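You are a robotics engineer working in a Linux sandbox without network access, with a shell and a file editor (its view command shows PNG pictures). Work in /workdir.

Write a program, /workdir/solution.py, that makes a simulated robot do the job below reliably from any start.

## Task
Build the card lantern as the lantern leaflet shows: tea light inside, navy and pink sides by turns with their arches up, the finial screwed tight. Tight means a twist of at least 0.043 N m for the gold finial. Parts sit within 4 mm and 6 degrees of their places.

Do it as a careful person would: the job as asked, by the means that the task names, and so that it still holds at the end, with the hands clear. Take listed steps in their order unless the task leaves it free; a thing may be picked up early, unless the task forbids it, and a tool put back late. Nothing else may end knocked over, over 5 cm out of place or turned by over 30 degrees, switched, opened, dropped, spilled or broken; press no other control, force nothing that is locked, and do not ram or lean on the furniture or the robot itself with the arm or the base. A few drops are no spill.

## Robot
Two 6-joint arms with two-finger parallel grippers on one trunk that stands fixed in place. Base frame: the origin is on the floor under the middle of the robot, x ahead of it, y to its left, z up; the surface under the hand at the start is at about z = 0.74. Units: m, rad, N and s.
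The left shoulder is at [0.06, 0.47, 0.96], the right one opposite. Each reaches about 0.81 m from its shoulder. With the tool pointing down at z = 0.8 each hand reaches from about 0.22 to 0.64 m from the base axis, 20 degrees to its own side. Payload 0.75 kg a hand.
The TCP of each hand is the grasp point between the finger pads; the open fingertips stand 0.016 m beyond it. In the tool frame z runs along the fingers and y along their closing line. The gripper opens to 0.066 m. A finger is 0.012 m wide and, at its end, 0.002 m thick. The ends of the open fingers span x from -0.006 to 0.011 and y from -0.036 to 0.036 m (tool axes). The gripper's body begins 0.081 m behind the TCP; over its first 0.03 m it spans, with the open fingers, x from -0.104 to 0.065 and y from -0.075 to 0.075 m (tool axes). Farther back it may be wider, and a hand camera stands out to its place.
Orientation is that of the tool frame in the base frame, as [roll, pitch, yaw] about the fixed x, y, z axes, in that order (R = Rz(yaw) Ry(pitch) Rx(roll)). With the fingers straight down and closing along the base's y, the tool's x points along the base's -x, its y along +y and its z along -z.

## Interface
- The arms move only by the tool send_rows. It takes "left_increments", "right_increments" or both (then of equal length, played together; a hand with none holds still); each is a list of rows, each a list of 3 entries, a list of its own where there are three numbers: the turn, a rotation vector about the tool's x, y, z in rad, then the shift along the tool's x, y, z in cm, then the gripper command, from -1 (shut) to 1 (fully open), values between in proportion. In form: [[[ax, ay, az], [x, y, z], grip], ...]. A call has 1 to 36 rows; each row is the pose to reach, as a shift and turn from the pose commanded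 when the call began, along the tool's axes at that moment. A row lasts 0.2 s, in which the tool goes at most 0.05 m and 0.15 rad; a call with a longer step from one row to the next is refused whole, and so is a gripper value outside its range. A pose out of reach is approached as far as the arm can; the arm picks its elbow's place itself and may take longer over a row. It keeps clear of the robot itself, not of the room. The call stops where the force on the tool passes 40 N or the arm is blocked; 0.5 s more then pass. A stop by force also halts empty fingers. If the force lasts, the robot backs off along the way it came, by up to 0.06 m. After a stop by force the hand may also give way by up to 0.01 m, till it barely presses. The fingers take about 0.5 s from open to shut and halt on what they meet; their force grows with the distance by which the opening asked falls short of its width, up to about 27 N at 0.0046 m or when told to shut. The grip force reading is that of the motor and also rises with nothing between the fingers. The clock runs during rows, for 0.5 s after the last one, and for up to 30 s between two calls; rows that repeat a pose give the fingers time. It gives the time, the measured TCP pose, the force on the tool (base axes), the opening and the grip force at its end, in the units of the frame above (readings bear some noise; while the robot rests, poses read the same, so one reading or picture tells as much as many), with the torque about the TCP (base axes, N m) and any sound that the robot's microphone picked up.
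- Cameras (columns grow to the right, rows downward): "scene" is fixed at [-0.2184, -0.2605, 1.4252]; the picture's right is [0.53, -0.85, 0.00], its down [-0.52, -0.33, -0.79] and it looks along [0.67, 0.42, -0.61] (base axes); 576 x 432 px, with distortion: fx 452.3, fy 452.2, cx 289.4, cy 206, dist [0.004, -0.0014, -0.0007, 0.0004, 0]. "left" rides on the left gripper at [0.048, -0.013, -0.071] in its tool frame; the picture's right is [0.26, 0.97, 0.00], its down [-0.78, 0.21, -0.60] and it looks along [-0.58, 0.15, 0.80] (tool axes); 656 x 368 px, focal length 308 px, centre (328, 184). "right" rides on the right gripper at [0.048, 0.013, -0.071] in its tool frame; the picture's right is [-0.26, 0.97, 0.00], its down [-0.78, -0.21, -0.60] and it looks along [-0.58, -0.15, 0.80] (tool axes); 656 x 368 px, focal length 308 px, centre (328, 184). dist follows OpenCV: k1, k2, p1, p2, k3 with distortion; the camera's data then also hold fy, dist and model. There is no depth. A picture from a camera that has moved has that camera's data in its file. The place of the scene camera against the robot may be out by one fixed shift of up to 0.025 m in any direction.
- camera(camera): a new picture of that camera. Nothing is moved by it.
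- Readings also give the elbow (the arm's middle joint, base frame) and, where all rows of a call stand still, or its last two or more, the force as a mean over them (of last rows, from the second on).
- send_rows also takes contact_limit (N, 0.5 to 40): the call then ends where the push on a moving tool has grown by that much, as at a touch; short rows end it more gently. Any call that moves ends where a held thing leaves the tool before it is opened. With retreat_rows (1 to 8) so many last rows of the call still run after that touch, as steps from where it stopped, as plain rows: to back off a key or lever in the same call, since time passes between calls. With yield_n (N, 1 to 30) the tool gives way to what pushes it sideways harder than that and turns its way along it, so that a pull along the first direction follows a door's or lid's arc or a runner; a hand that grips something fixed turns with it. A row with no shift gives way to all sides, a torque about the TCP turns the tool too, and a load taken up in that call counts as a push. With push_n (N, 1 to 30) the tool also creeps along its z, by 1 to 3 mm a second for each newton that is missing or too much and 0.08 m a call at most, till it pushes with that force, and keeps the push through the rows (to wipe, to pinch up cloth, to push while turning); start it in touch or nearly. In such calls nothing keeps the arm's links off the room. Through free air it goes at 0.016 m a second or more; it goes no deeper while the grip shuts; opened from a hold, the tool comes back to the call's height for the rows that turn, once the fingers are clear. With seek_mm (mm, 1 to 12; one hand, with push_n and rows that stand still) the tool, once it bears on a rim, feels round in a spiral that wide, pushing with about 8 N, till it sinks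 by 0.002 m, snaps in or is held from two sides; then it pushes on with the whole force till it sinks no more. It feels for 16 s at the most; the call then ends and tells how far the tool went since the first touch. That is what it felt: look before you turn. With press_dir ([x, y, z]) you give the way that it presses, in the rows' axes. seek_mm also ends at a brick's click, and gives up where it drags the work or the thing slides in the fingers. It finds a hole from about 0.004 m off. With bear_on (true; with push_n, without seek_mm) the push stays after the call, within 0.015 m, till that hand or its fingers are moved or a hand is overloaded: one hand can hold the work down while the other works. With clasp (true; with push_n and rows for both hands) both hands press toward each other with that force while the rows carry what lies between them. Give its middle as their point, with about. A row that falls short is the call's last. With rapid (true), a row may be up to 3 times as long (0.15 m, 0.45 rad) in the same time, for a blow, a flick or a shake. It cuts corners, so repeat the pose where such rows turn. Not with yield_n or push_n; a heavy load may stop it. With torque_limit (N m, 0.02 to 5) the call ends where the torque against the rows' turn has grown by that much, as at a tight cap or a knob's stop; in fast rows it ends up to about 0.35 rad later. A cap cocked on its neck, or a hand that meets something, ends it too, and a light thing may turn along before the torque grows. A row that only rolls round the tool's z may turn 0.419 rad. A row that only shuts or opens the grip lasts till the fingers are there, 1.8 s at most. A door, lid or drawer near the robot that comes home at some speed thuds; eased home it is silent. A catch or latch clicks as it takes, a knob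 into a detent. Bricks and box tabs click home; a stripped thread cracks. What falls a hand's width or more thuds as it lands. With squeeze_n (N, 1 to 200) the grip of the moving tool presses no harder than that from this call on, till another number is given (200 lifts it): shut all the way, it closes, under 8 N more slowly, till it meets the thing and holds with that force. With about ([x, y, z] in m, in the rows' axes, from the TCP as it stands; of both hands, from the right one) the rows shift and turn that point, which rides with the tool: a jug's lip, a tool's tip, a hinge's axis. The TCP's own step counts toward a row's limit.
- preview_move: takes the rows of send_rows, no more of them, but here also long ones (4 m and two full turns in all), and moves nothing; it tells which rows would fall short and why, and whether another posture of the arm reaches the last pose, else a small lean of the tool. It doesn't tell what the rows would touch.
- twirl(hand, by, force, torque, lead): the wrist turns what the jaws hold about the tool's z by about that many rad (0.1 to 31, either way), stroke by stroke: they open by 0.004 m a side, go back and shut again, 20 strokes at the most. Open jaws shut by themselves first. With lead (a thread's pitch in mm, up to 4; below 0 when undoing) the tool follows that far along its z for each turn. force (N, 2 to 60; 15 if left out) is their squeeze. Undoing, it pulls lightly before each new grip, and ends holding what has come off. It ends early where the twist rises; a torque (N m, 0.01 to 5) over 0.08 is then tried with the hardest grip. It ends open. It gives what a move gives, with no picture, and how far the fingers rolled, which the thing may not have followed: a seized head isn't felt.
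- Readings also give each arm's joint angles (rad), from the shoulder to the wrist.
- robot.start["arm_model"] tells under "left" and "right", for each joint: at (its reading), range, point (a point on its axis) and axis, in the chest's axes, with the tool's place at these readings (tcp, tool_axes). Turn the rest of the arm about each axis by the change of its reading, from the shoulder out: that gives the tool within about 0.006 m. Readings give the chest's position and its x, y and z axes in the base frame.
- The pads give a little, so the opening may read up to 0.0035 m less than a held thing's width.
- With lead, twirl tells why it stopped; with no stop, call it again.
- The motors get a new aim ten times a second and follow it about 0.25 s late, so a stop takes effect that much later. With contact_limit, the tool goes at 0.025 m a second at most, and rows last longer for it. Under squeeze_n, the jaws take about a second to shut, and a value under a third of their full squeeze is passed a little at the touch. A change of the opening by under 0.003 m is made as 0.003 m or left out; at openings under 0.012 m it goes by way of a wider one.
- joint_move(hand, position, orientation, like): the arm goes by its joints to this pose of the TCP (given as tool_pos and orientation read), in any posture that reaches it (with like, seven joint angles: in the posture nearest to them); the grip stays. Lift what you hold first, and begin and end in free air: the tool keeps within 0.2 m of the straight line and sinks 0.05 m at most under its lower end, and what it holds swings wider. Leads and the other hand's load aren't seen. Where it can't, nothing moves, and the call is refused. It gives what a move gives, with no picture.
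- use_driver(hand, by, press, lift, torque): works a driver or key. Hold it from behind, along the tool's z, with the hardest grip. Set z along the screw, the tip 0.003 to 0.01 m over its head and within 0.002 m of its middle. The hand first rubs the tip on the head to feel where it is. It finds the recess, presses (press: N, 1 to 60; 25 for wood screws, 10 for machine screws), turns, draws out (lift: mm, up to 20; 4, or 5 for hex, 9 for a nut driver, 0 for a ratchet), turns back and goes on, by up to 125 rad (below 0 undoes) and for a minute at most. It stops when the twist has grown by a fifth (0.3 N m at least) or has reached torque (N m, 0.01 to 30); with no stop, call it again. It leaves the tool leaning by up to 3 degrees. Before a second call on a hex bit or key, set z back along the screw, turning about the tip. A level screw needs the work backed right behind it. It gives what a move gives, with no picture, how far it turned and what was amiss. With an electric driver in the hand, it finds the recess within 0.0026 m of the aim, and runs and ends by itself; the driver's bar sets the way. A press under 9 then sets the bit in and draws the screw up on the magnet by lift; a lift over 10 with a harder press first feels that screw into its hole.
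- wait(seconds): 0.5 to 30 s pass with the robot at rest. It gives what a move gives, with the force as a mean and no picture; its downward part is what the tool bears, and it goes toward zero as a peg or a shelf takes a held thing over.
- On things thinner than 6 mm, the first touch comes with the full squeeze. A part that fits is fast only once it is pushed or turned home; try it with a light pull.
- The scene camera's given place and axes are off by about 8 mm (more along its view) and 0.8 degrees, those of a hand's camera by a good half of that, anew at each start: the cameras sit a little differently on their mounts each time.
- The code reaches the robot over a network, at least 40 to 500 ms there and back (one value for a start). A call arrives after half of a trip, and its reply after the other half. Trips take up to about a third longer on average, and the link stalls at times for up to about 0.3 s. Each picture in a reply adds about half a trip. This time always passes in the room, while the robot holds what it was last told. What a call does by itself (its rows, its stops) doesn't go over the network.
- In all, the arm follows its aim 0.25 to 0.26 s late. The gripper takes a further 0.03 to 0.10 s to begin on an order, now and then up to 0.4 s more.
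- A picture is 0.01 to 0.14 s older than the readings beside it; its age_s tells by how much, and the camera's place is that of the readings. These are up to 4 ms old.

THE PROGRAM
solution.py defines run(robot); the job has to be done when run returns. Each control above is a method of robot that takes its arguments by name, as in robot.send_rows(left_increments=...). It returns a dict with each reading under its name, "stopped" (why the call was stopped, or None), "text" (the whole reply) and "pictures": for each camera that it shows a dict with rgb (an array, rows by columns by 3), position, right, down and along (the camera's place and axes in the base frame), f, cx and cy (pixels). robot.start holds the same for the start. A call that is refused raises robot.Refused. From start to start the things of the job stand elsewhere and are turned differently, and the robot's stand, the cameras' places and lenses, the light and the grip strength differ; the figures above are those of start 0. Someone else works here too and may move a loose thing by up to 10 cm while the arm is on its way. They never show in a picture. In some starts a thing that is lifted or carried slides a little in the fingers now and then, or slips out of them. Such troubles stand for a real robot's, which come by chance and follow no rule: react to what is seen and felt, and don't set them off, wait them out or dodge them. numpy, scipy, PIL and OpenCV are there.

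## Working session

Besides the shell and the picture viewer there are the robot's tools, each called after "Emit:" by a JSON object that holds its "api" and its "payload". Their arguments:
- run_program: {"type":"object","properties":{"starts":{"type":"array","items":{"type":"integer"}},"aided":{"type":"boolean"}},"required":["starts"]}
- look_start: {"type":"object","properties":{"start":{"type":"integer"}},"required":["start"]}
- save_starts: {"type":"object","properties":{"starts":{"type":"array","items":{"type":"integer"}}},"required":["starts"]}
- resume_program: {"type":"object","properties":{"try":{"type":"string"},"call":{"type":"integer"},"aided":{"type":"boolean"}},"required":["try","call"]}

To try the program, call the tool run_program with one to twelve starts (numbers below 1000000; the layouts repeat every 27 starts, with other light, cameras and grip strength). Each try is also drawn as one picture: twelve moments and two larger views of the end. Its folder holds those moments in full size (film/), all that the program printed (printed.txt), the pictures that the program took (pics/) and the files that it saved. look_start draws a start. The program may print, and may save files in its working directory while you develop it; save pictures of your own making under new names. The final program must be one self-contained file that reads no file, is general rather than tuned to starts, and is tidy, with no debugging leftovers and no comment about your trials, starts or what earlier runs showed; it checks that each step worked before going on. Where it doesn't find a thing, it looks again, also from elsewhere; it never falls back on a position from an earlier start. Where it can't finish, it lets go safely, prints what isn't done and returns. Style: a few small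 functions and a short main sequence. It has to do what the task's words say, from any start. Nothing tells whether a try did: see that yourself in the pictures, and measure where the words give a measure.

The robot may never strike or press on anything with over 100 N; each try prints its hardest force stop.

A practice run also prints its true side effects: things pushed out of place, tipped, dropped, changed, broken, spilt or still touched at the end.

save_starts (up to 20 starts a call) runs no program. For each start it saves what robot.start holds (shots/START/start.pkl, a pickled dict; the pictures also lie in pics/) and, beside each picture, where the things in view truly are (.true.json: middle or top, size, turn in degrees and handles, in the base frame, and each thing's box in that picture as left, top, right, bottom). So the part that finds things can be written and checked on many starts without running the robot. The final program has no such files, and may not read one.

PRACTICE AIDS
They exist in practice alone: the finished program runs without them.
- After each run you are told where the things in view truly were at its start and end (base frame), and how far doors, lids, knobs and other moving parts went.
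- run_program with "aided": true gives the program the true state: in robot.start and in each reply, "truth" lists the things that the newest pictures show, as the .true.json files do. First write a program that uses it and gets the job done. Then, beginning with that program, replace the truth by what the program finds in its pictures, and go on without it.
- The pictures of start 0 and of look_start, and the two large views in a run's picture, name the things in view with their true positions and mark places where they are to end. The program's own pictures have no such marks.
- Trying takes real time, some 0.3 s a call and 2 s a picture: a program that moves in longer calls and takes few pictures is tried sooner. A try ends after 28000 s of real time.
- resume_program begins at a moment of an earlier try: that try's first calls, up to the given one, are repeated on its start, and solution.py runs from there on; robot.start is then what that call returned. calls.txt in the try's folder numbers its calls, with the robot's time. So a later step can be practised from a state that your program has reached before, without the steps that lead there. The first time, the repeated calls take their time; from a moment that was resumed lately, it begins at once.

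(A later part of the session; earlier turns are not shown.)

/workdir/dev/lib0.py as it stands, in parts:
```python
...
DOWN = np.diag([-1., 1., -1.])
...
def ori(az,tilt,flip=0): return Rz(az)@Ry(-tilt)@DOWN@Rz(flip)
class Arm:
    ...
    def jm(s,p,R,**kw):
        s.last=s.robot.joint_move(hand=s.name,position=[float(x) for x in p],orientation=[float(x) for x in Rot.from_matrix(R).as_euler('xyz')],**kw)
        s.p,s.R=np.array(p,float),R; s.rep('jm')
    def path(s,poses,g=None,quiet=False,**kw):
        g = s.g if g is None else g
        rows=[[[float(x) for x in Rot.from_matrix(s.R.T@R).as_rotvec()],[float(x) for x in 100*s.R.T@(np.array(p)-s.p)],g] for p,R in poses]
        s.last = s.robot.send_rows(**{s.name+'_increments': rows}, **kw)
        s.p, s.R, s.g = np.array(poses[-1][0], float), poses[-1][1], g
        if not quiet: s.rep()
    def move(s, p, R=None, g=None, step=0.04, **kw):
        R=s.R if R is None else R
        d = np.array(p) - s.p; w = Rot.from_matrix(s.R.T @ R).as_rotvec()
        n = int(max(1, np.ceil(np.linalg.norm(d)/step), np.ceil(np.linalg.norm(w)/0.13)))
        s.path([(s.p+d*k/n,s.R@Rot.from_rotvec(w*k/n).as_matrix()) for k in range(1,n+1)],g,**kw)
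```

```bash
cd /workdir; head -c 6500 runs/004_start0/printed.txt | cut -c1-150; python3 -c "
import pickle
log=pickle.load(open('runs/003_start0/log.pkl','rb'))
print(log[2][1]['right hand out of reach, approached as far as the arm can'])"
```

```text
jm right t 1.7 cmd [ 0.3  -0.35  1.  ] err mm [-0.7  1.3 -4.1] deg [-0.26  1.09 -0.09] F [6.9, 3.9, 1.9] 
jm left t 4.0 cmd [0.4  0.25 1.  ] err mm [ 0.3  0.7 -9.7] deg [0.72 1.31 0.16] F [8.5, -3.4, 0.6] 
 left t 6.0 cmd [0.49 0.03 0.93] err mm [ -4.5   4.6 -11.3] deg [1.41 1.4  0.27] F [-6.3, 7.8, 1.5] 
left hand would fall short: row 2 (row 2: joint 2 at its end (1 is at the shoulder); short by 0.078 m and 0.0 rad; no clear posture reaches the last p
wait left t 7.6 cmd [0.49 0.03 0.93] err mm [ -3.6   4.  -11. ] deg [1.33 1.18 0.26] F [-6.3, 8.6, 1.9] 
wait left t 11.2 cmd [0.49 0.03 0.93] err mm [ -3.2   3.5 -10.6] deg [1.27 1.08 0.26] F [-5.2, 6.0, 2.2] 
wait left t 16.8 cmd [0.49 0.03 0.93] err mm [ -2.9   2.9 -10.4] deg [1.28 1.01 0.24] F [-3.3, 4.0, 1.8] 
axis 0
 left t 17.5 cmd [0.491 0.03  0.93 ] err mm [ -3.8   2.7 -10.3] deg [1.11 0.97 0.18] F [-4.3, 3.9, 2.9] 
 left t 18.3 cmd [0.492 0.03  0.93 ] err mm [ -4.    3.  -11.6] deg [1.27 1.08 0.26] F [-6.8, 8.8, 1.2] 
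 left t 19.1 cmd [0.493 0.03  0.93 ] err mm [ -4.1   3.2 -11.1] deg [1.24 1.03 0.14] F [-7.3, 8.8, -0.5] 
 left t 19.8 cmd [0.494 0.03  0.93 ] err mm [ -4.4   3.  -11.4] deg [1.24 1.03 0.14] F [-8.7, 9.4, 0.8] 
 left t 20.6 cmd [0.495 0.03  0.93 ] err mm [ -4.8   3.  -11.3] deg [1.21 1.05 0.22] F [-7.7, 9.0, 0.7] 
 left t 21.4 cmd [0.494 0.03  0.93 ] err mm [ -3.4   2.4 -10.3] deg [1.08 0.99 0.14] F [-6.0, 7.3, 0.8] 
 left t 22.1 cmd [0.493 0.03  0.93 ] err mm [ -2.    2.6 -10.2] deg [1.09 0.85 0.16] F [-1.4, 0.7, 2.4] 
 left t 22.9 cmd [0.492 0.03  0.93 ] err mm [ -1.    2.6 -10.2] deg [1.05 0.87 0.29] F [-1.2, 1.2, 2.4] 
 left t 23.7 cmd [0.491 0.03  0.93 ] err mm [  0.1   2.7 -10.2] deg [1.02 0.89 0.31] F [2.3, -2.6, 1.3] 
 left t 24.4 cmd [0.49 0.03 0.93] err mm [  0.6   2.2 -10.2] deg [1.02 0.89 0.31] F [1.4, -2.3, 1.5] 
 left t 25.2 cmd [0.489 0.03  0.93 ] err mm [  0.7   2.7 -11.6] deg [1.15 0.95 0.39] F [3.5, -5.7, 1.9] 
 left t 26.0 cmd [0.488 0.03  0.93 ] err mm [  0.7   2.  -11.8] deg [1.08 0.99 0.42] F [5.3, -4.8, 1.1] 
 left t 26.8 cmd [0.49 0.03 0.93] err mm [ -1.5   1.9 -12. ] deg [1.08 0.99 0.42] F [2.2, -4.0, 0.6] 
axis 1
 left t 27.5 cmd [0.49  0.031 0.93 ] err mm [ -2.    1.2 -13.1] deg [1.2  1.05 0.45] F [4.8, -5.5, 0.0] 
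 left t 28.3 cmd [0.49  0.032 0.93 ] err mm [ -2.7   0.9 -14.4] deg [1.26 1.22 0.29] F [5.4, -7.7, 1.2] 
 left t 29.1 cmd [0.49  0.033 0.93 ] err mm [ -3.1   1.  -15.9] deg [1.42 1.26 0.41] F [6.3, -7.7, 0.0] 
 left t 29.8 cmd [0.49  0.034 0.93 ] err mm [ -2.    0.5 -15.7] deg [1.46 1.23 0.34] F [5.1, -6.1, 0.2] 
 left t 30.6 cmd [0.49  0.035 0.93 ] err mm [ -2.3   0.6 -17.1] deg [1.52 1.33 0.34] F [6.1, -8.1, 0.3] 
 left t 31.4 cmd [0.49  0.034 0.93 ] err mm [ -2.4   1.6 -17.2] deg [1.52 1.33 0.34] F [6.3, -8.7, -0.8] 
 left t 32.1 cmd [0.49  0.033 0.93 ] err mm [ -2.4   2.7 -17.2] deg [1.52 1.33 0.34] F [2.5, -3.2, -1.7] 
 left t 32.9 cmd [0.49  0.032 0.93 ] err mm [ -2.5   3.9 -17.2] deg [1.55 1.38 0.33] F [-4.5, 4.1, -2.5] 
 left t 33.7 cmd [0.49  0.031 0.93 ] err mm [ -2.2   4.6 -16.7] deg [1.52 1.33 0.34] F [-5.4, 7.2, -2.3] 
 left t 34.5 cmd [0.49 0.03 0.93] err mm [ -1.7   5.2 -15.6] deg [1.52 1.33 0.34] F [-5.7, 8.2, -1.8] 
 left t 35.3 cmd [0.49  0.029 0.93 ] err mm [ -1.5   4.  -12.9] deg [1.3  1.13 0.37] F [-6.9, 9.2, -0.9] 
 left t 36.1 cmd [0.49  0.028 0.93 ] err mm [ -1.    4.3 -11.3] deg [1.15 0.95 0.39] F [-6.5, 9.2, -0.1] 
 left t 36.9 cmd [0.49 0.03 0.93] err mm [ -1.    2.2 -11.3] deg [1.15 0.95 0.39] F [-1.2, 1.3, 1.1] 
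axis 2
 left t 37.6 cmd [0.49  0.03  0.931] err mm [ -1.2   2.1 -12.5] deg [1.21 1.05 0.33] F [-1.6, 1.8, -0.4] 
 left t 38.4 cmd [0.49  0.03  0.932] err mm [ -1.2   2.1 -13.4] deg [1.21 1.05 0.33] F [-1.4, 2.1, 0.0] 
 left t 39.2 cmd [0.49  0.03  0.933] err mm [ -1.5   2.4 -14.8] deg [1.34 1.11 0.3 ] F [-1.5, 3.5, -2.2] 
 left t 39.9 cmd [0.49  0.03  0.934] err mm [ -1.5   2.4 -15.8] deg [1.33 1.18 0.26] F [-0.5, -0.8, -1.5] 
 left t 40.7 cmd [0.49  0.03  0.935] err mm [ -1.7   2.6 -17. ] deg [1.39 1.27 0.26] F [0.7, 1.0, -2.7] 
 left t 41.5 cmd [0.49  0.03  0.934] err mm [ -1.8   2.6 -16. ] deg [1.46 1.23 0.34] F [-0.8, 1.6, -1.1] 
 left t 42.2 cmd [0.49  0.03  0.933] err mm [ -1.7   2.6 -14.9] deg [1.46 1.23 0.34] F [-0.2, 1.0, -0.5] 
 left t 43.0 cmd [0.49  0.03  0.932] err mm [ -1.6   2.6 -13.7] deg [1.46 1.23 0.34] F [-0.5, 0.3, 0.1] 
 left t 43.8 cmd [0.49  0.03  0.931] err mm [ -1.4   2.4 -12.5] deg [1.4  1.13 0.34] F [-0.1, 0.9, 1.2] 
 left t 44.5 cmd [0.49 0.03 0.93] err mm [ -1.4   2.3 -11.3] deg [1.3  1.13 0.26] F [-2.0, 1.8, 2.0] 
 left t 45.3 cmd [0.49  0.03  0.929] err mm [-1.1  1.9 -9.9] deg [1.15 0.95 0.33] F [1.6, -1.9, 2.1] 
 left t 46.2 cmd [0.49  0.03  0.928] err mm [-1.1  1.9 -9. ] deg [1.15 0.95 0.33] F [-1.1, 0.8, 2.8] 
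 left t 47.0 cmd [0.49 0.03 0.93] err mm [ -1.   2. -11.] deg [1.08 0.99 0.42] F [3.9, -3.9, 1.2] 
dither
 left t 50.1 cmd [0.49 0.03 0.93] err mm [ -1.9   1.9 -12.6] deg [1.06 1.13 0.06] F [-0.5, 1.8, -0.9] 
 left t 53.3 cmd [0.491 0.03  0.93 ] err mm [ -1.6   1.9 -12.6] deg [1.06 1.13 0.11] F [-0.6, 1.1, -0.3] 
 left t 56.5 cmd [0.491 0.031 0.93 ] err mm [ -1.6   2.2 -14.5] deg [1.19 1.19 0.02] F [0.5, -1.2, -0.7] 
 left t 59.7 cmd [0.491 0.031 0.931] err mm [ -1.6   1.8 -14.5] deg [1.12 1.23 0.06] F [1.3, -1.4, 0.0] 
 left t 62.8 cmd [0.4905 0.0305 0.9305] err mm [ -1.7   2.6 -14.7] deg [1.22 1.24 0.02] F [-3.7, 2.8, -1.4] 
 left t 66.1 cmd [0.49 0.03 0.93] err mm [ -1.5   2.  -12.8] deg [1.06 1.13 0.06] F [-0.1, 0.0, -0.1] 
approach dirs
 left t 67.6 cmd [0.49 0.03 0.93] err mm [ -2.4   0.4 -23.4] deg [ 1.78  1.77 -0.01] F [9.2, -10.8, -3.4] 
[0.878, 0.574, 0.0, 1.429, -0.539, 0.492, 0.745]
 left t 69.2 cmd [0.49 0.03 0.93] err mm [ -3.    3.8 -11.7] deg [1.01 1.03 0.17] F [-7.6, 8.5, 0.4] 
[0.876, 0.543, 0.0, 1.45, -0.55, 0.485, 0.754]
 left t 70.9 cmd [0.49 0.03 0.93] err mm [ -3.2   3.4 -11.8] deg [ 1.08  0.99 -0.26] F [-6.6, 8.2, 0.5] 
[0.876, 0.543, 0.0, 1.45, -0.546, 0.482, 0.745]
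 left t 72.4 cmd [0.49 0.03 0.93] err mm [ -0.1   1.8 -22.9] deg [1.64 1.79 0.33] F [8.1, -11.6, -3.1] 
[0.874, 0.574, 0.0, 1.426, -0.539, 0.492, 0.745]
 left t 74.0 cmd [0.49 0.03 0.93] err mm [-0.1  1.9 -6.7] deg [0.62 0.79 0.26] F [3.4, -4.1, 3.7] 
[0.874, 0.545, 0.0, 1.431, -0.539, 0.492, 0.744]
 left t 75.5 cmd [0.49 0.03 0.93] err mm [ -3.4   5.5 -28.8] deg [2.23 2.04 0.22] F [-0.6, -0.1, -6.3] 
[0.874, 0.571, 0.0, 1.452, -0.55, 0.482, 0.754]
 left t 77.0 cmd [0.49 0.03 0.93] err mm [-0
row 1 (row 1: the arm is stretched; short by 0.013 m and 0.0 rad)
```

```bash
cd /workdir; cat >> dev/lib0.py <<'E'

def ry(a): c,s=np.cos(a),np.sin(a); return np.array([[c,0,s],[0,1,0],[-s,0,c]])
def rz(a): c,s=np.cos(a),np.sin(a); return np.array([[c,-s,0],[s,c,0],[0,0,1]])
SG={'left':-1,'right':1}
SH={'left':np.array([0.06,0.47,0.96]),'right':np.array([0.06,-0.47,0.96])}
HAND=0.1997
# q: unsigned convention (azimuth, shoulder, elbow, roll, pitch, roll)
def qread(r,n):
    q=np.array(r[n+'_joint angles'])[[0,1,3,4,5,6]]; return q*np.array([SG[n],1,1,SG[n],1,SG[n]])
def fk(n,q):
    A=rz(q[0]); B=A@ry(q[1]+q[2]); R=B@rz(q[3])@ry(q[4])@rz(q[5])
    return SH[n]+A@ry(q[1])@[0.06,0,0.3]+0.3*B[:,2]+HAND*R[:,2],R
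def ik(n,p,R,near=None):
    w=np.array(p)-HAND*R[:,2]-SH[n]; L=np.hypot(.06,.3); d=np.linalg.norm(w)
    c=(d*d-L*L-.09)/(2*L*.3)
    if c>1: return None
    bend=np.arccos(c); off=np.arctan2(.06,.3)
    q0=np.arctan2(w[1],w[0]); up=np.arctan2(np.hypot(w[0],w[1]),w[2])-np.arctan2(.3*np.sin(bend),L+.3*np.cos(bend))
    M=(rz(q0)@ry(up+bend)).T@R
    q=np.array([q0,up-off,bend+off,np.arctan2(M[1,2],M[0,2]),np.arccos(np.clip(M[2,2],-1,1)),np.arctan2(M[2,1],-M[2,0])])
    if near is not None:
        alt=q*[1,1,1,1,-1,1]+[0,0,0,np.pi,0,np.pi]
        c=[near+(x-near+np.pi)%(2*np.pi)-np.pi for x in (q,alt)]
        q=min(c,key=lambda x:np.abs(x-near).sum())
    return q
def pose(r,n): return np.array(r[n+'_tool_pos']), Rot.from_euler('xyz', r[n+'_orientation']).as_matrix()
def jac(n,q):
    p,R=fk(n,q); J=np.zeros((6,6))
    for i in range(6):
        d=np.zeros(6); d[i]=1e-6; p2,R2=fk(n,q+d)
        J[:3,i]=(p2-p)/1e-6; J[3:,i]=Rot.from_matrix(R2@R.T).as_rotvec()/1e-6
    return J
E
cat > solution.py <<'E'
import sys; sys.path.insert(0,'/workdir/dev')
from lib0 import *
def run(robot):
    L, R = Arm(robot,'left'), Arm(robot,'right')
    log=[]
    rng=np.random.default_rng(0)
    R.jm([0.3,-0.35,1.0],DOWN)
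    L.jm([0.3,0.35,1.0],DOWN)
    for A,s in ((L,1),(R,-1)):
        for P,O in (([0.49,0.03*s,0.98],ori(-30*s,45)),([0.40,0.25*s,0.96],ori(0,0))):
            A.move(P,O)
            q0=ik(A.name,P,O,qread(A.last,A.name))
            def go(c,tag):
                A.path([fk(A.name,c)],quiet=True); log.append((A.name,tag,c.copy(),{k:v for k,v in A.last.items() if k not in('text','truth')}))
            # all joints ramp together up and down
            c=q0.copy()
            go(c-0.03,'pre'); c=c-0.03
            for sgn,n,st in ((1,14,0.004),(1,12,0.0005),(-1,14,0.004),(-1,12,0.0005)):
                for k in range(n):
                    c=c+sgn*st; go(c,'ramp')
            for k in range(3):
                A.last=robot.wait(seconds=2); log.append((A.name,'wait',c.copy(),{k:v for k,v in A.last.items() if k not in('text','truth')}))
            for k in range(14):
                c=q0+rng.uniform(-0.03,0.03,6); go(c,'rand')
        A.move([0.3,0.35*s,1.0],DOWN)
    pickle.dump(log,open('log.pkl','wb'))
E
```

```text
(no output)
```

Emit:
{"api": "run_program", "payload": {"starts": [0,1]}}

```text
start 0: the program ran to its end; ended at 257 s after 288 calls; force stops 0; side effects: none; picture: runs/005_start0/film.png
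truly, at the start (base frame, m): grooved post middle [0.518, 0.171, 0.81], turned -60.0 degrees; grooved post middle [0.518, 0.223, 0.81], turned -60.0 degrees; grooved post middle [0.518, 0.275, 0.81], turned -60.0 degrees; grooved post middle [0.576, 0.171, 0.81], turned -60.0 degrees; grooved post middle [0.576, 0.223, 0.81], turned -60.0 degrees; grooved post middle [0.576, 0.275, 0.81], turned -60.0 degrees; navy star side middle [0.514, -0.12, 0.8], turned -90.0 degrees; pink flower side middle [0.514, -0.196, 0.8], turned -90.0 degrees; navy star side middle [0.514, -0.272, 0.8], turned -90.0 degrees; pink flower side middle [0.58, -0.12, 0.8], turned -90.0 degrees; navy star side middle [0.58, -0.196, 0.8], turned -90.0 degrees; pink flower side middle [0.58, -0.272, 0.8], turned -90.0 degrees; battery tea light middle [0.365, 0.052, 0.768], turned -90.0 degrees; crown ring middle [0.385, 0.215, 0.762], turned -90.0 degrees; lantern roof middle [0.347, -0.183, 0.78], turned 177.0 degrees; gold finial middle [0.394, -0.042, 0.761], turned 132.0 degrees
truly, at the end (base frame, m): grooved post middle [0.518, 0.171, 0.81], turned -60.0 degrees; grooved post middle [0.518, 0.223, 0.81], turned -60.0 degrees; grooved post middle [0.518, 0.275, 0.81], turned -60.0 degrees; grooved post middle [0.576, 0.171, 0.81], turned -60.0 degrees; grooved post middle [0.576, 0.223, 0.81], turned -60.0 degrees; grooved post middle [0.576, 0.275, 0.81], turned -60.0 degrees; navy star side middle [0.514, -0.12, 0.8], turned -90.0 degrees; pink flower side middle [0.514, -0.196, 0.8], turned -90.0 degrees; navy star side middle [0.514, -0.272, 0.8], turned -90.0 degrees; pink flower side middle [0.58, -0.12, 0.8], turned -90.0 degrees; navy star side middle [0.58, -0.196,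 0.8], turned -90.0 degrees; pink flower side middle [0.58, -0.272, 0.8], turned -90.0 degrees; battery tea light middle [0.365, 0.052, 0.768], turned -90.0 degrees; crown ring middle [0.385, 0.215, 0.762], turned -90.0 degrees; lantern roof middle [0.347, -0.183, 0.78], turned 177.0 degrees; gold finial middle [0.394, -0.042, 0.761], turned 132.0 degrees
jm right t 1.7 cmd [ 0.3  -0.35  1.  ] err mm [-0.7  1.1 -4.5] deg [-0.26  1.09 -0.09] F [6.9, 3.9, 1.9] 
jm left t 3.9 cmd [0.3  0.35 1.  ] err mm [ 1.3 -0.7 -4.6] deg [0.21 0.8  0.09] F [8.0, -1.9, 0.4] 
 left t 6.5 cmd [0.49 0.03 0.98] err mm [ -2.8   4.5 -11.7] deg [1.23 1.5  0.3 ] F [-6.7, 8.3, 0.0] 
 left t 69.0 cmd [0.4  0.25 0.96] err mm [  0.8  -1.7 -10.3] deg [ 0.72  0.97 -0.1 ] F [8.7, -6.1, 0.1] 
 left t 130.9 cmd [0.3  0.35 1.  ] err mm [ 1.7 -0.6 -2.9] deg [ 0.32  0.8  -0.21] F [6.8, -3.9, 1.4] 
 right t 133.5 cmd [ 0.49 -0.03  0.98] err mm [ -4.2  -3.6 -12.5] deg [-1.09  1.18 -0.23] F [-6.0, -7.7, -0.1] 
 right t 196.3 cmd [ 0.4  -0.25  0.96] err mm [  0.3   0.2 -11. ] deg [-0.72  1.03 -0.02] F [9.9, 6.4, -0.3] 
 right t 257.3 cmd [ 0.3  -0.35  1.  ] err mm [ 2.3  1.1 -5.6] deg [-0.72  0.69 -0.09] F [5.3, 2.5, 0.4]

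start 1: the program ran to its end; ended at 328 s after 288 calls; force stops 0; side effects: none; picture: runs/005_start1/film.png
truly, at the start (base frame, m): grooved post middle [0.518, 0.121, 0.81], turned -60.0 degrees; grooved post middle [0.518, 0.173, 0.81], turned -60.0 degrees; grooved post middle [0.518, 0.225, 0.81], turned -60.0 degrees; grooved post middle [0.576, 0.121, 0.81], turned -60.0 degrees; grooved post middle [0.576, 0.173, 0.81], turned -60.0 degrees; grooved post middle [0.576, 0.225, 0.81], turned -60.0 degrees; navy star side middle [0.514, -0.17, 0.8], turned -90.0 degrees; pink flower side middle [0.514, -0.246, 0.8], turned -90.0 degrees; navy star side middle [0.514, -0.322, 0.8], turned -90.0 degrees; pink flower side middle [0.58, -0.17, 0.8], turned -90.0 degrees; navy star side middle [0.58, -0.246, 0.8], turned -90.0 degrees; pink flower side middle [0.58, -0.322, 0.8], turned -90.0 degrees; battery tea light middle [0.365, 0.002, 0.768], turned -90.0 degrees; crown ring middle [0.385, 0.165, 0.762], turned -90.0 degrees; lantern roof middle [0.366, -0.254, 0.78], turned -112.0 degrees; gold finial middle [0.37, -0.064, 0.761], turned -109.0 degrees
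truly, at the end (base frame, m): grooved post middle [0.518, 0.121, 0.81], turned -60.0 degrees; grooved post middle [0.518, 0.173, 0.81], turned -60.0 degrees; grooved post middle [0.518, 0.225, 0.81], turned -60.0 degrees; grooved post middle [0.576, 0.121, 0.81], turned -60.0 degrees; grooved post middle [0.576, 0.173, 0.81], turned -60.0 degrees; grooved post middle [0.576, 0.225, 0.81], turned -60.0 degrees; pink flower side middle [0.514, -0.246, 0.8], turned -90.0 degrees; navy star side middle [0.514, -0.322, 0.8], turned -90.0 degrees; pink flower side middle [0.58, -0.17, 0.8], turned -90.0 degrees; navy star side middle [0.58, -0.246, 0.8], turned -90.0 degrees; pink flower side middle [0.58, -0.322, 0.8], turned -90.0 degrees; battery tea light middle [0.365, 0.002, 0.768], turned -90.0 degrees; crown ring middle [0.385, 0.165, 0.762], turned -90.0 degrees; lantern roof middle [0.366, -0.254, 0.78], turned -112.0 degrees; gold finial middle [0.37, -0.064, 0.761], turned -109.0 degrees; lantern plinth middle [0.502, -0.04, 0.759], turned -90.0 degrees
jm right t 2.3 cmd [ 0.3  -0.35  1.  ] err mm [ 0.  -0.5 -5.3] deg [-0.49  1.2   0.1 ] F [7.3, 2.6, 2.2] 
jm left t 4.4 cmd [0.3  0.35 1.  ] err mm [-0.7 -1.  -4.8] deg [ 0.49  1.32 -0.1 ] F [7.4, -5.3, 2.2] 
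 left t 7.3 cmd [0.49 0.03 0.98] err mm [ -2.7   5.4 -10.3] deg [1.12 1.23 0.34] F [-6.1, 7.6, 1.3] 
 left t 86.7 cmd [0.4  0.25 0.96] err mm [  1.1   0.4 -13. ] deg [0.78 1.2  0.03] F [8.4, -5.5, -1.7] 
 left t 165.4 cmd [0.3  0.35 1.  ] err mm [ 1.7 -0.2 -5.4] deg [0.32 0.8  0.09] F [6.1, -3.9, 0.9] 
 right t 168.4 cmd [ 0.49 -0.03  0.98] err mm [-2.3 -5.7 -9.9] deg [-1.13  1.09 -0.25] F [-4.6, -6.4, 1.4] 
 right t 248.7 cmd [ 0.4  -0.25  0.96] err mm [ -0.3  -1.6 -10.3] deg [-1.01  0.91  0.21] F [9.0, 6.0, -0.7] 
 right t 327.9 cmd [ 0.3  -0.35  1.  ] err mm [ 0.3  0.4 -6.1] deg [-0.49  0.51  0.21] F [6.5, 2.9, 1.2]
```

```bash
cd /workdir; cat > dev/plt.py <<'E'
import numpy as np, cv2
COL=[(200,0,0),(0,0,220),(0,150,0),(0,140,220),(160,0,160),(120,120,0)]
def panel(series,title='',w=440,h=260,lines=True):
    im=np.full((h,w,3),255,np.uint8)
    X=np.concatenate([np.asarray(s[0],float) for s in series]); Y=np.concatenate([np.asarray(s[1],float) for s in series])
    x0,x1,y0,y1=np.nanmin(X),np.nanmax(X),np.nanmin(Y),np.nanmax(Y)
    if x1==x0:x1+=1
    if y1==y0:y1+=1
    f=lambda x,y:(int(45+(x-x0)/(x1-x0)*(w-55)),int(h-20-(y-y0)/(y1-y0)*(h-40)))
    for t in np.linspace(0,1,5):
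        y=y0+t*(y1-y0); cv2.line(im,f(x0,y),f(x1,y),(225,225,225)); cv2.putText(im,'%.3g'%y,(0,f(x0,y)[1]+3),0,0.35,(0,0,0))
        x=x0+t*(x1-x0); cv2.putText(im,'%.3g'%x,(f(x,y0)[0]-15,h-4),0,0.35,(0,0,0))
    for k,s in enumerate(series):
        P=[f(x,y) for x,y in zip(*s[:2]) if np.isfinite(x+y)]
        for i,p in enumerate(P):
            cv2.circle(im,p,2,COL[k%6],-1)
            if i and lines: cv2.line(im,P[i-1],p,COL[k%6],1,cv2.LINE_AA)
    cv2.putText(im,title,(50,13),0,0.45,(0,0,0))
    return im
def save(f,ps,cols):
    ps=list(ps)
    while len(ps)%cols: ps.append(np.full_like(ps[0],255))
    cv2.imwrite(f,np.vstack([np.hstack(ps[i:i+cols]) for i in range(0,len(ps),cols)]))
E
cat > dev/a2.py <<'E'
import sys; sys.path.insert(0,'dev')
from lib0 import *; import plt
np.set_printoptions(precision=2,suppress=True,linewidth=150)
D={}
for st in (0,1):
    log=pickle.load(open(f'runs/005_start{st}/log.pkl','rb'))
    for b in range(4):
        B=log[70*b:70*b+70]; n=B[0][0]
        C=np.array([x[2] for x in B]); Q=np.array([qread(x[3],n) for x in B]); Q2=np.array([ik(n,*pose(x[3],n),q) for x,q in zip(B,Q)])
        E=np.array([fk(n,q)[0]-pose(x[3],n)[0] for x,q in zip(B,Q)])*1000
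        print(st,n,'fk-read mm',E.mean(0),E.std(0),'ik-q mrad',(Q2-Q).mean(0)*1000,(Q2-Q).std(0)*1000)
        D[st,b]=(C,Q,Q2)
ps=[]
for j in range(6):
    for key in ((0,0),(0,1),(1,2)):
        C,Q,Q2=D[key]; k=np.arange(70)
        ps.append(plt.panel([(k,1000*(Q2-C)[:,j]),(k,1000*(Q-C)[:,j])],f'j{j} {key}',w=560,h=220))
plt.save('dev/a.png',ps,3)
E
python3 dev/a2.py
```

```text
0 left fk-read mm [ 0.28 -0.21 -0.14] [0.3  0.32 0.5 ] ik-q mrad [-0.28 -1.4   2.04  1.29 -0.66 -2.06] [0.72 0.86 1.08 1.48 1.39 1.82]
0 left fk-read mm [ 0.2  -0.28  0.03] [0.25 0.2  0.29] ik-q mrad [ 0.12 -1.4   2.1   0.41 -1.39 -1.19] [0.65 0.71 0.97 0.81 0.96 0.94]
0 right fk-read mm [ 0.17  0.32 -0.24] [0.29 0.32 0.45] ik-q mrad [-0.08 -1.67  2.31 -1.05 -1.16  1.58] [0.71 0.72 1.21 1.42 1.35 1.71]
0 right fk-read mm [0.29 0.26 0.03] [0.22 0.24 0.31] ik-q mrad [ 0.07 -1.45  2.15 -0.45 -1.11  0.95] [0.66 0.78 1.02 0.74 0.98 0.94]
1 left fk-read mm [ 0.13 -0.32 -0.19] [0.3 0.3 0.4] ik-q mrad [ 0.14 -1.54  2.26  1.04 -1.25 -1.77] [0.69 0.75 1.08 1.75 1.23 1.91]
1 left fk-read mm [ 0.35 -0.28  0.09] [0.26 0.23 0.31] ik-q mrad [-0.21 -1.46  2.39  0.7  -1.16 -1.17] [0.68 0.71 1.   0.77 1.05 1.01]
1 right fk-read mm [ 0.26  0.21 -0.13] [0.29 0.32 0.45] ik-q mrad [ 0.18 -1.46  2.25 -1.21 -1.07  1.97] [0.67 0.74 1.09 1.53 1.49 1.74]
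1 right fk-read mm [0.23 0.26 0.02] [0.26 0.26 0.33] ik-q mrad [ 0.03 -1.38  2.03 -0.58 -1.23  1.41] [0.67 0.77 0.91 0.7  0.84 0.85]
```

View /workdir/dev/a.png

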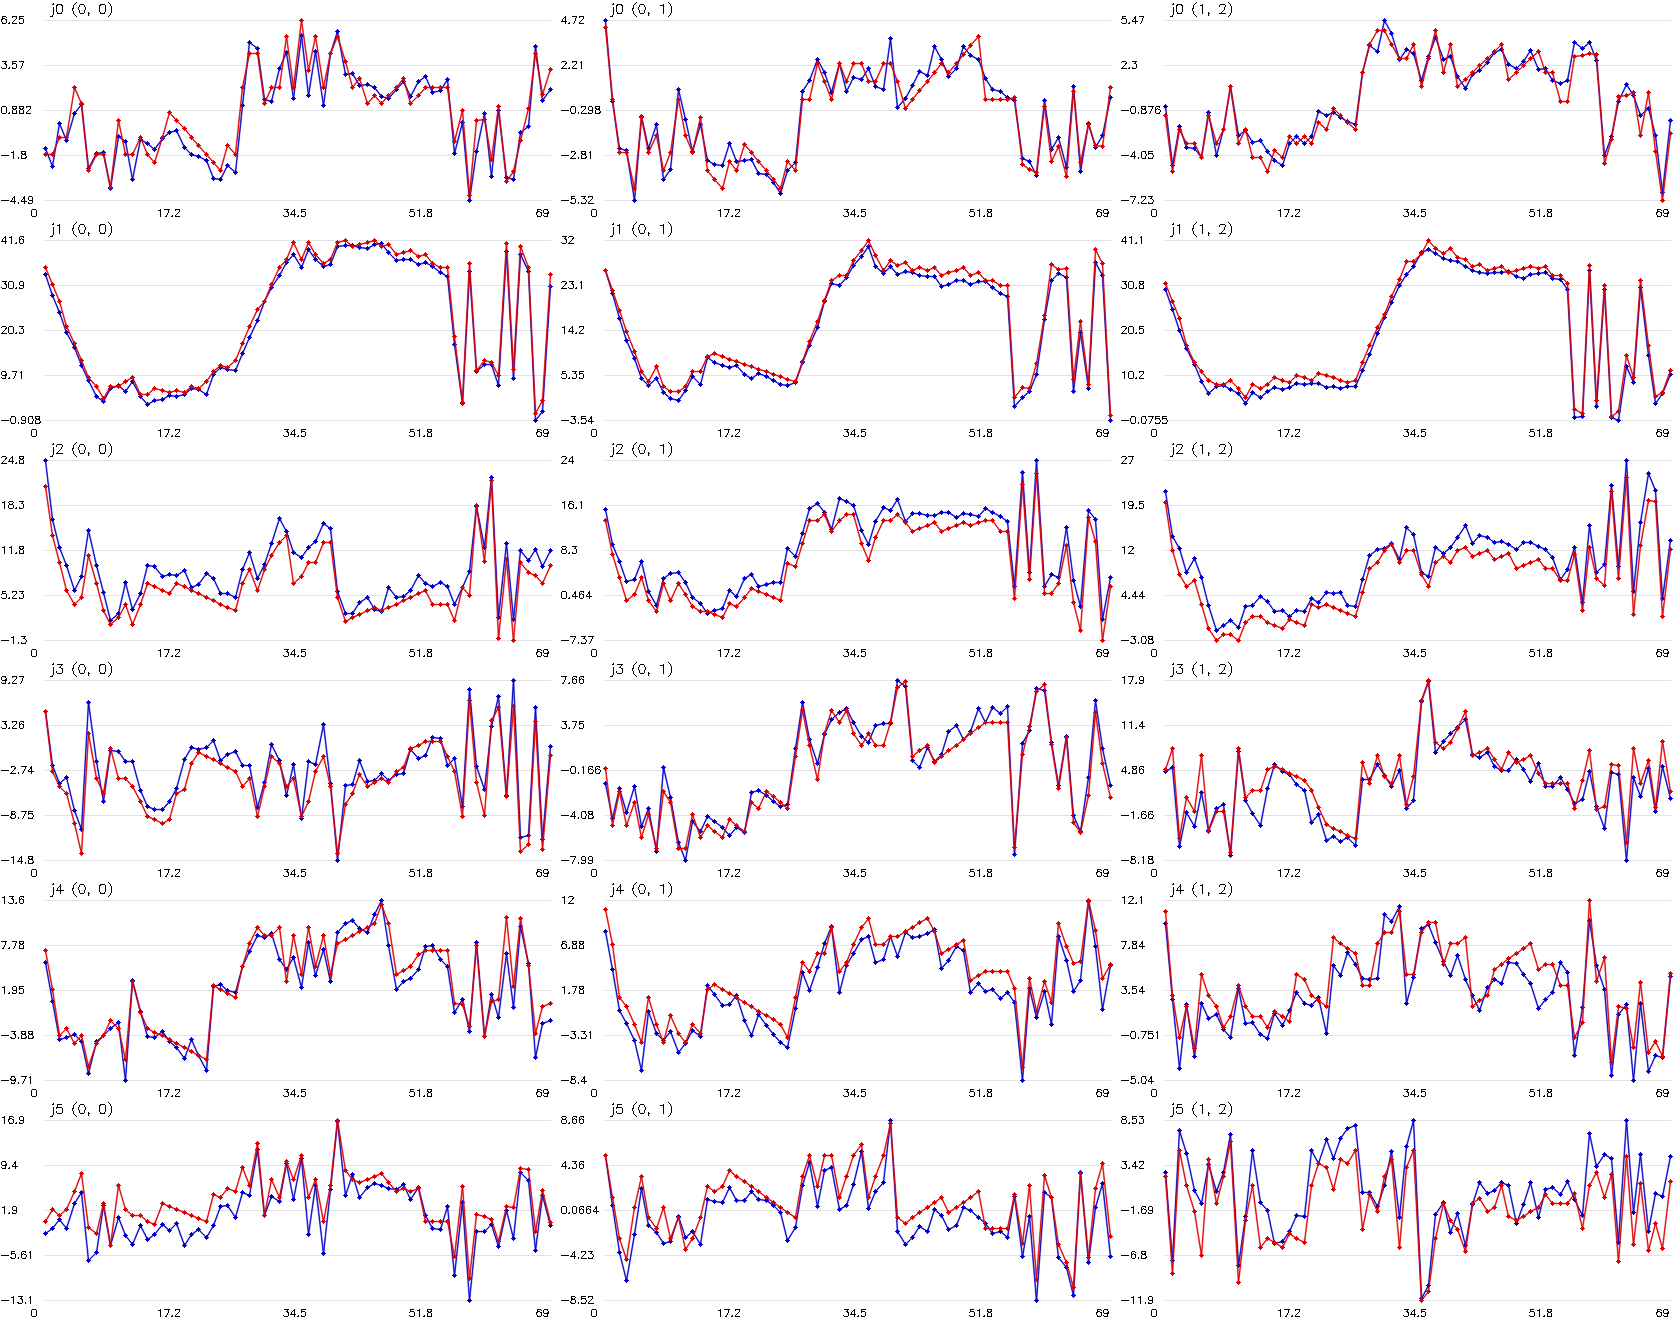

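```bash
cd /workdir; cat > solution.py <<'E'
import sys; sys.path.insert(0,'/workdir/dev')
from lib0 import *
def run(robot):
    L, R = Arm(robot,'left'), Arm(robot,'right')
    log=[]
    def shot(a,tag):
        r = robot.camera(camera=a.name); log.append(dict(arm=a.name,tag=tag,read={k:v for k,v in a.last.items() if k not in('text',)},pic=r['pictures'][a.name],truth=r.get('truth')))
    def go(A,p,O,tag,g=None):
        p=np.array(p)+[0,0,0.008]
        assert ik(A.name,p,O) is not None,(tag,p)
        A.move(p,O,g=g,quiet=True); shot(A,tag)
    L.jm([0.3,0.40,1.0],DOWN)
    R.jm([0.35,-0.2,0.98],DOWN)
    go(R,[0.40,-0.03,0.90],ori(20,0),'base')
    go(R,[0.46,-0.02,0.83],ori(30,10),'base')
    go(R,[0.47,-0.01,0.81],ori(45,15),'base')
    go(R,[0.42,-0.04,0.82],ori(45,0),'base')
    go(R,[0.42,-0.02,0.83],ori(0,0),'base')
    for g in (0.5,0,-0.5,-1,1):
        R.move(R.p,g=g,quiet=True); R.path([(R.p,R.R)]*3,quiet=True); shot(R,'grip')
    go(R,[0.37,-0.045,0.81],ori(0,0),'finial')
    go(R,[0.34,-0.06,0.82],ori(30,20),'finial')
    go(R,[0.32,-0.1,0.90],ori(0,0),'up')
    go(R,[0.30,-0.185,0.87],ori(0,0),'roof')
    go(R,[0.335,-0.185,0.845],ori(0,0),'roof')
    go(R,[0.30,-0.25,0.85],ori(50,25),'roof')
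    go(R,[0.44,-0.196,0.87],ori(0,0),'cards')
    go(R,[0.48,-0.196,0.90],ori(0,-15),'cards')
    go(R,[0.47,-0.3,0.91],ori(60,0),'cards')
    go(R,[0.35,-0.3,1.0],ori(0,0),'up')
    go(L,[0.45,0.223,0.93],ori(0,0),'posts')
    go(L,[0.485,0.223,0.905],ori(0,0),'posts')
    go(L,[0.50,0.223,0.92],ori(0,-15),'posts')
    go(L,[0.49,0.27,0.92],ori(-60,0),'posts')
    go(L,[0.43,0.223,0.86],ori(0,10),'posts')
    go(L,[0.36,0.215,0.84],ori(0,-10),'ring')
    go(L,[0.33,0.215,0.82],ori(0,15),'ring')
    go(L,[0.37,0.26,0.83],ori(-70,0),'ring')
    go(L,[0.33,0.08,0.82],ori(-40,10),'tea')
    go(L,[0.43,0.05,0.84],ori(-30,0),'base')
    go(L,[0.475,0.03,0.815],ori(-40,12),'base')
    for g in (0.5,0,-0.5,-1,1):
        L.move(L.p,g=g,quiet=True); L.path([(L.p,L.R)]*3,quiet=True); shot(L,'grip')
    L.move([0.40,0.08,0.98],ori(-40,12))
    L.move([0.36,0.08,0.98],ori(-40,30,150))
    go(L,[0.49,0.02,0.90],ori(-40,45,170),'flip')
    go(L,[0.50,0.01,0.85],ori(-40,40,170),'flip')
    pickle.dump(log,open('log.pkl','wb'))
E
```

```text
(no output)
```

Emit:
{"api": "run_program", "payload": {"starts": [0], "aided": true}}

```text
start 0: the program ran to its end; ended at 80 s after 90 calls; force stops 0; side effects: none; picture: runs/006_start0/film.png
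truly, at the start (base frame, m): grooved post middle [0.518, 0.171, 0.81], turned -60.0 degrees; grooved post middle [0.518, 0.223, 0.81], turned -60.0 degrees; grooved post middle [0.518, 0.275, 0.81], turned -60.0 degrees; grooved post middle [0.576, 0.171, 0.81], turned -60.0 degrees; grooved post middle [0.576, 0.223, 0.81], turned -60.0 degrees; grooved post middle [0.576, 0.275, 0.81], turned -60.0 degrees; navy star side middle [0.514, -0.12, 0.8], turned -90.0 degrees; pink flower side middle [0.514, -0.196, 0.8], turned -90.0 degrees; navy star side middle [0.514, -0.272, 0.8], turned -90.0 degrees; pink flower side middle [0.58, -0.12, 0.8], turned -90.0 degrees; navy star side middle [0.58, -0.196, 0.8], turned -90.0 degrees; pink flower side middle [0.58, -0.272, 0.8], turned -90.0 degrees; battery tea light middle [0.365, 0.052, 0.768], turned -90.0 degrees; crown ring middle [0.385, 0.215, 0.762], turned -90.0 degrees; lantern roof middle [0.347, -0.183, 0.78], turned 177.0 degrees; gold finial middle [0.394, -0.042, 0.761], turned 132.0 degrees
truly, at the end (base frame, m): grooved post middle [0.518, 0.171, 0.81], turned -60.0 degrees; grooved post middle [0.518, 0.223, 0.81], turned -60.0 degrees; grooved post middle [0.518, 0.275, 0.81], turned -60.0 degrees; grooved post middle [0.576, 0.171, 0.81], turned -60.0 degrees; grooved post middle [0.576, 0.223, 0.81], turned -60.0 degrees; grooved post middle [0.576, 0.275, 0.81], turned -60.0 degrees; navy star side middle [0.514, -0.12, 0.8], turned -90.0 degrees; pink flower side middle [0.514, -0.196, 0.8], turned -90.0 degrees; navy star side middle [0.514, -0.272, 0.8], turned -90.0 degrees; pink flower side middle [0.58, -0.12, 0.8], turned -90.0 degrees; navy star side middle [0.58, -0.196,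 0.8], turned -90.0 degrees; pink flower side middle [0.58, -0.272, 0.8], turned -90.0 degrees; battery tea light middle [0.365, 0.052, 0.768], turned -90.0 degrees; crown ring middle [0.385, 0.215, 0.762], turned -90.0 degrees; lantern roof middle [0.347, -0.183, 0.78], turned 177.0 degrees; gold finial middle [0.394, -0.042, 0.761], turned 132.0 degrees
jm left t 2.0 cmd [0.3 0.4 1. ] err mm [ 1.8  0.3 -3.9] deg [-0.03  0.8  -0.03] F [7.3, -1.6, 1.1] 
jm right t 3.2 cmd [ 0.35 -0.2   0.98] err mm [  0.1   0.6 -11. ] deg [-1.01  1.2   0.1 ] F [8.2, 7.5, 0.9] 
 left t 72.7 cmd [0.4  0.08 0.98] err mm [  1.   -0.8 -18.6] deg [ 1.29  1.05 -0.02] F [9.3, -11.1, 1.1] 
 left t 77.5 cmd [0.36 0.08 0.98] err mm [ -1.9  -0.2 -13.9] deg [1.65 1.01 0.21] F [6.6, -10.3, -0.7]
```

```bash
cd /workdir; cat > dev/sheet.py <<'E'
import sys, pickle, cv2, numpy as np
log=pickle.load(open(sys.argv[1],'rb')); sc=float(sys.argv[2]); cols=int(sys.argv[3]); idx=[int(x) for x in sys.argv[4:]]
ims=[]
for i in idx:
    im=log[i]['pic']['rgb'][::-1,::-1,::-1].copy()
    im=cv2.resize(im,None,fx=sc,fy=sc,interpolation=cv2.INTER_CUBIC)
    cv2.putText(im,f"{i} {log[i]['arm']} {log[i]['tag']}",(5,20),0,0.6,(0,255,255),2); ims.append(im)
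while len(ims)%cols: ims.append(np.zeros_like(ims[0]))
cv2.imwrite('dev/a.png',np.vstack([np.hstack(ims[i:i+cols]) for i in range(0,len(ims),cols)]))
E
python3 dev/sheet.py runs/006_start0/log.pkl 0.9 3 0 1 2 3 4 6 8 10 11 13 14 15 16 17 18; cp dev/a.png dev/b.png;  python3 dev/sheet.py runs/006_start0/log.pkl 0.9 3 20 21 22 23 24 25 26 27 28 29 30 32 34 36 37
```

```text
(no output)
```

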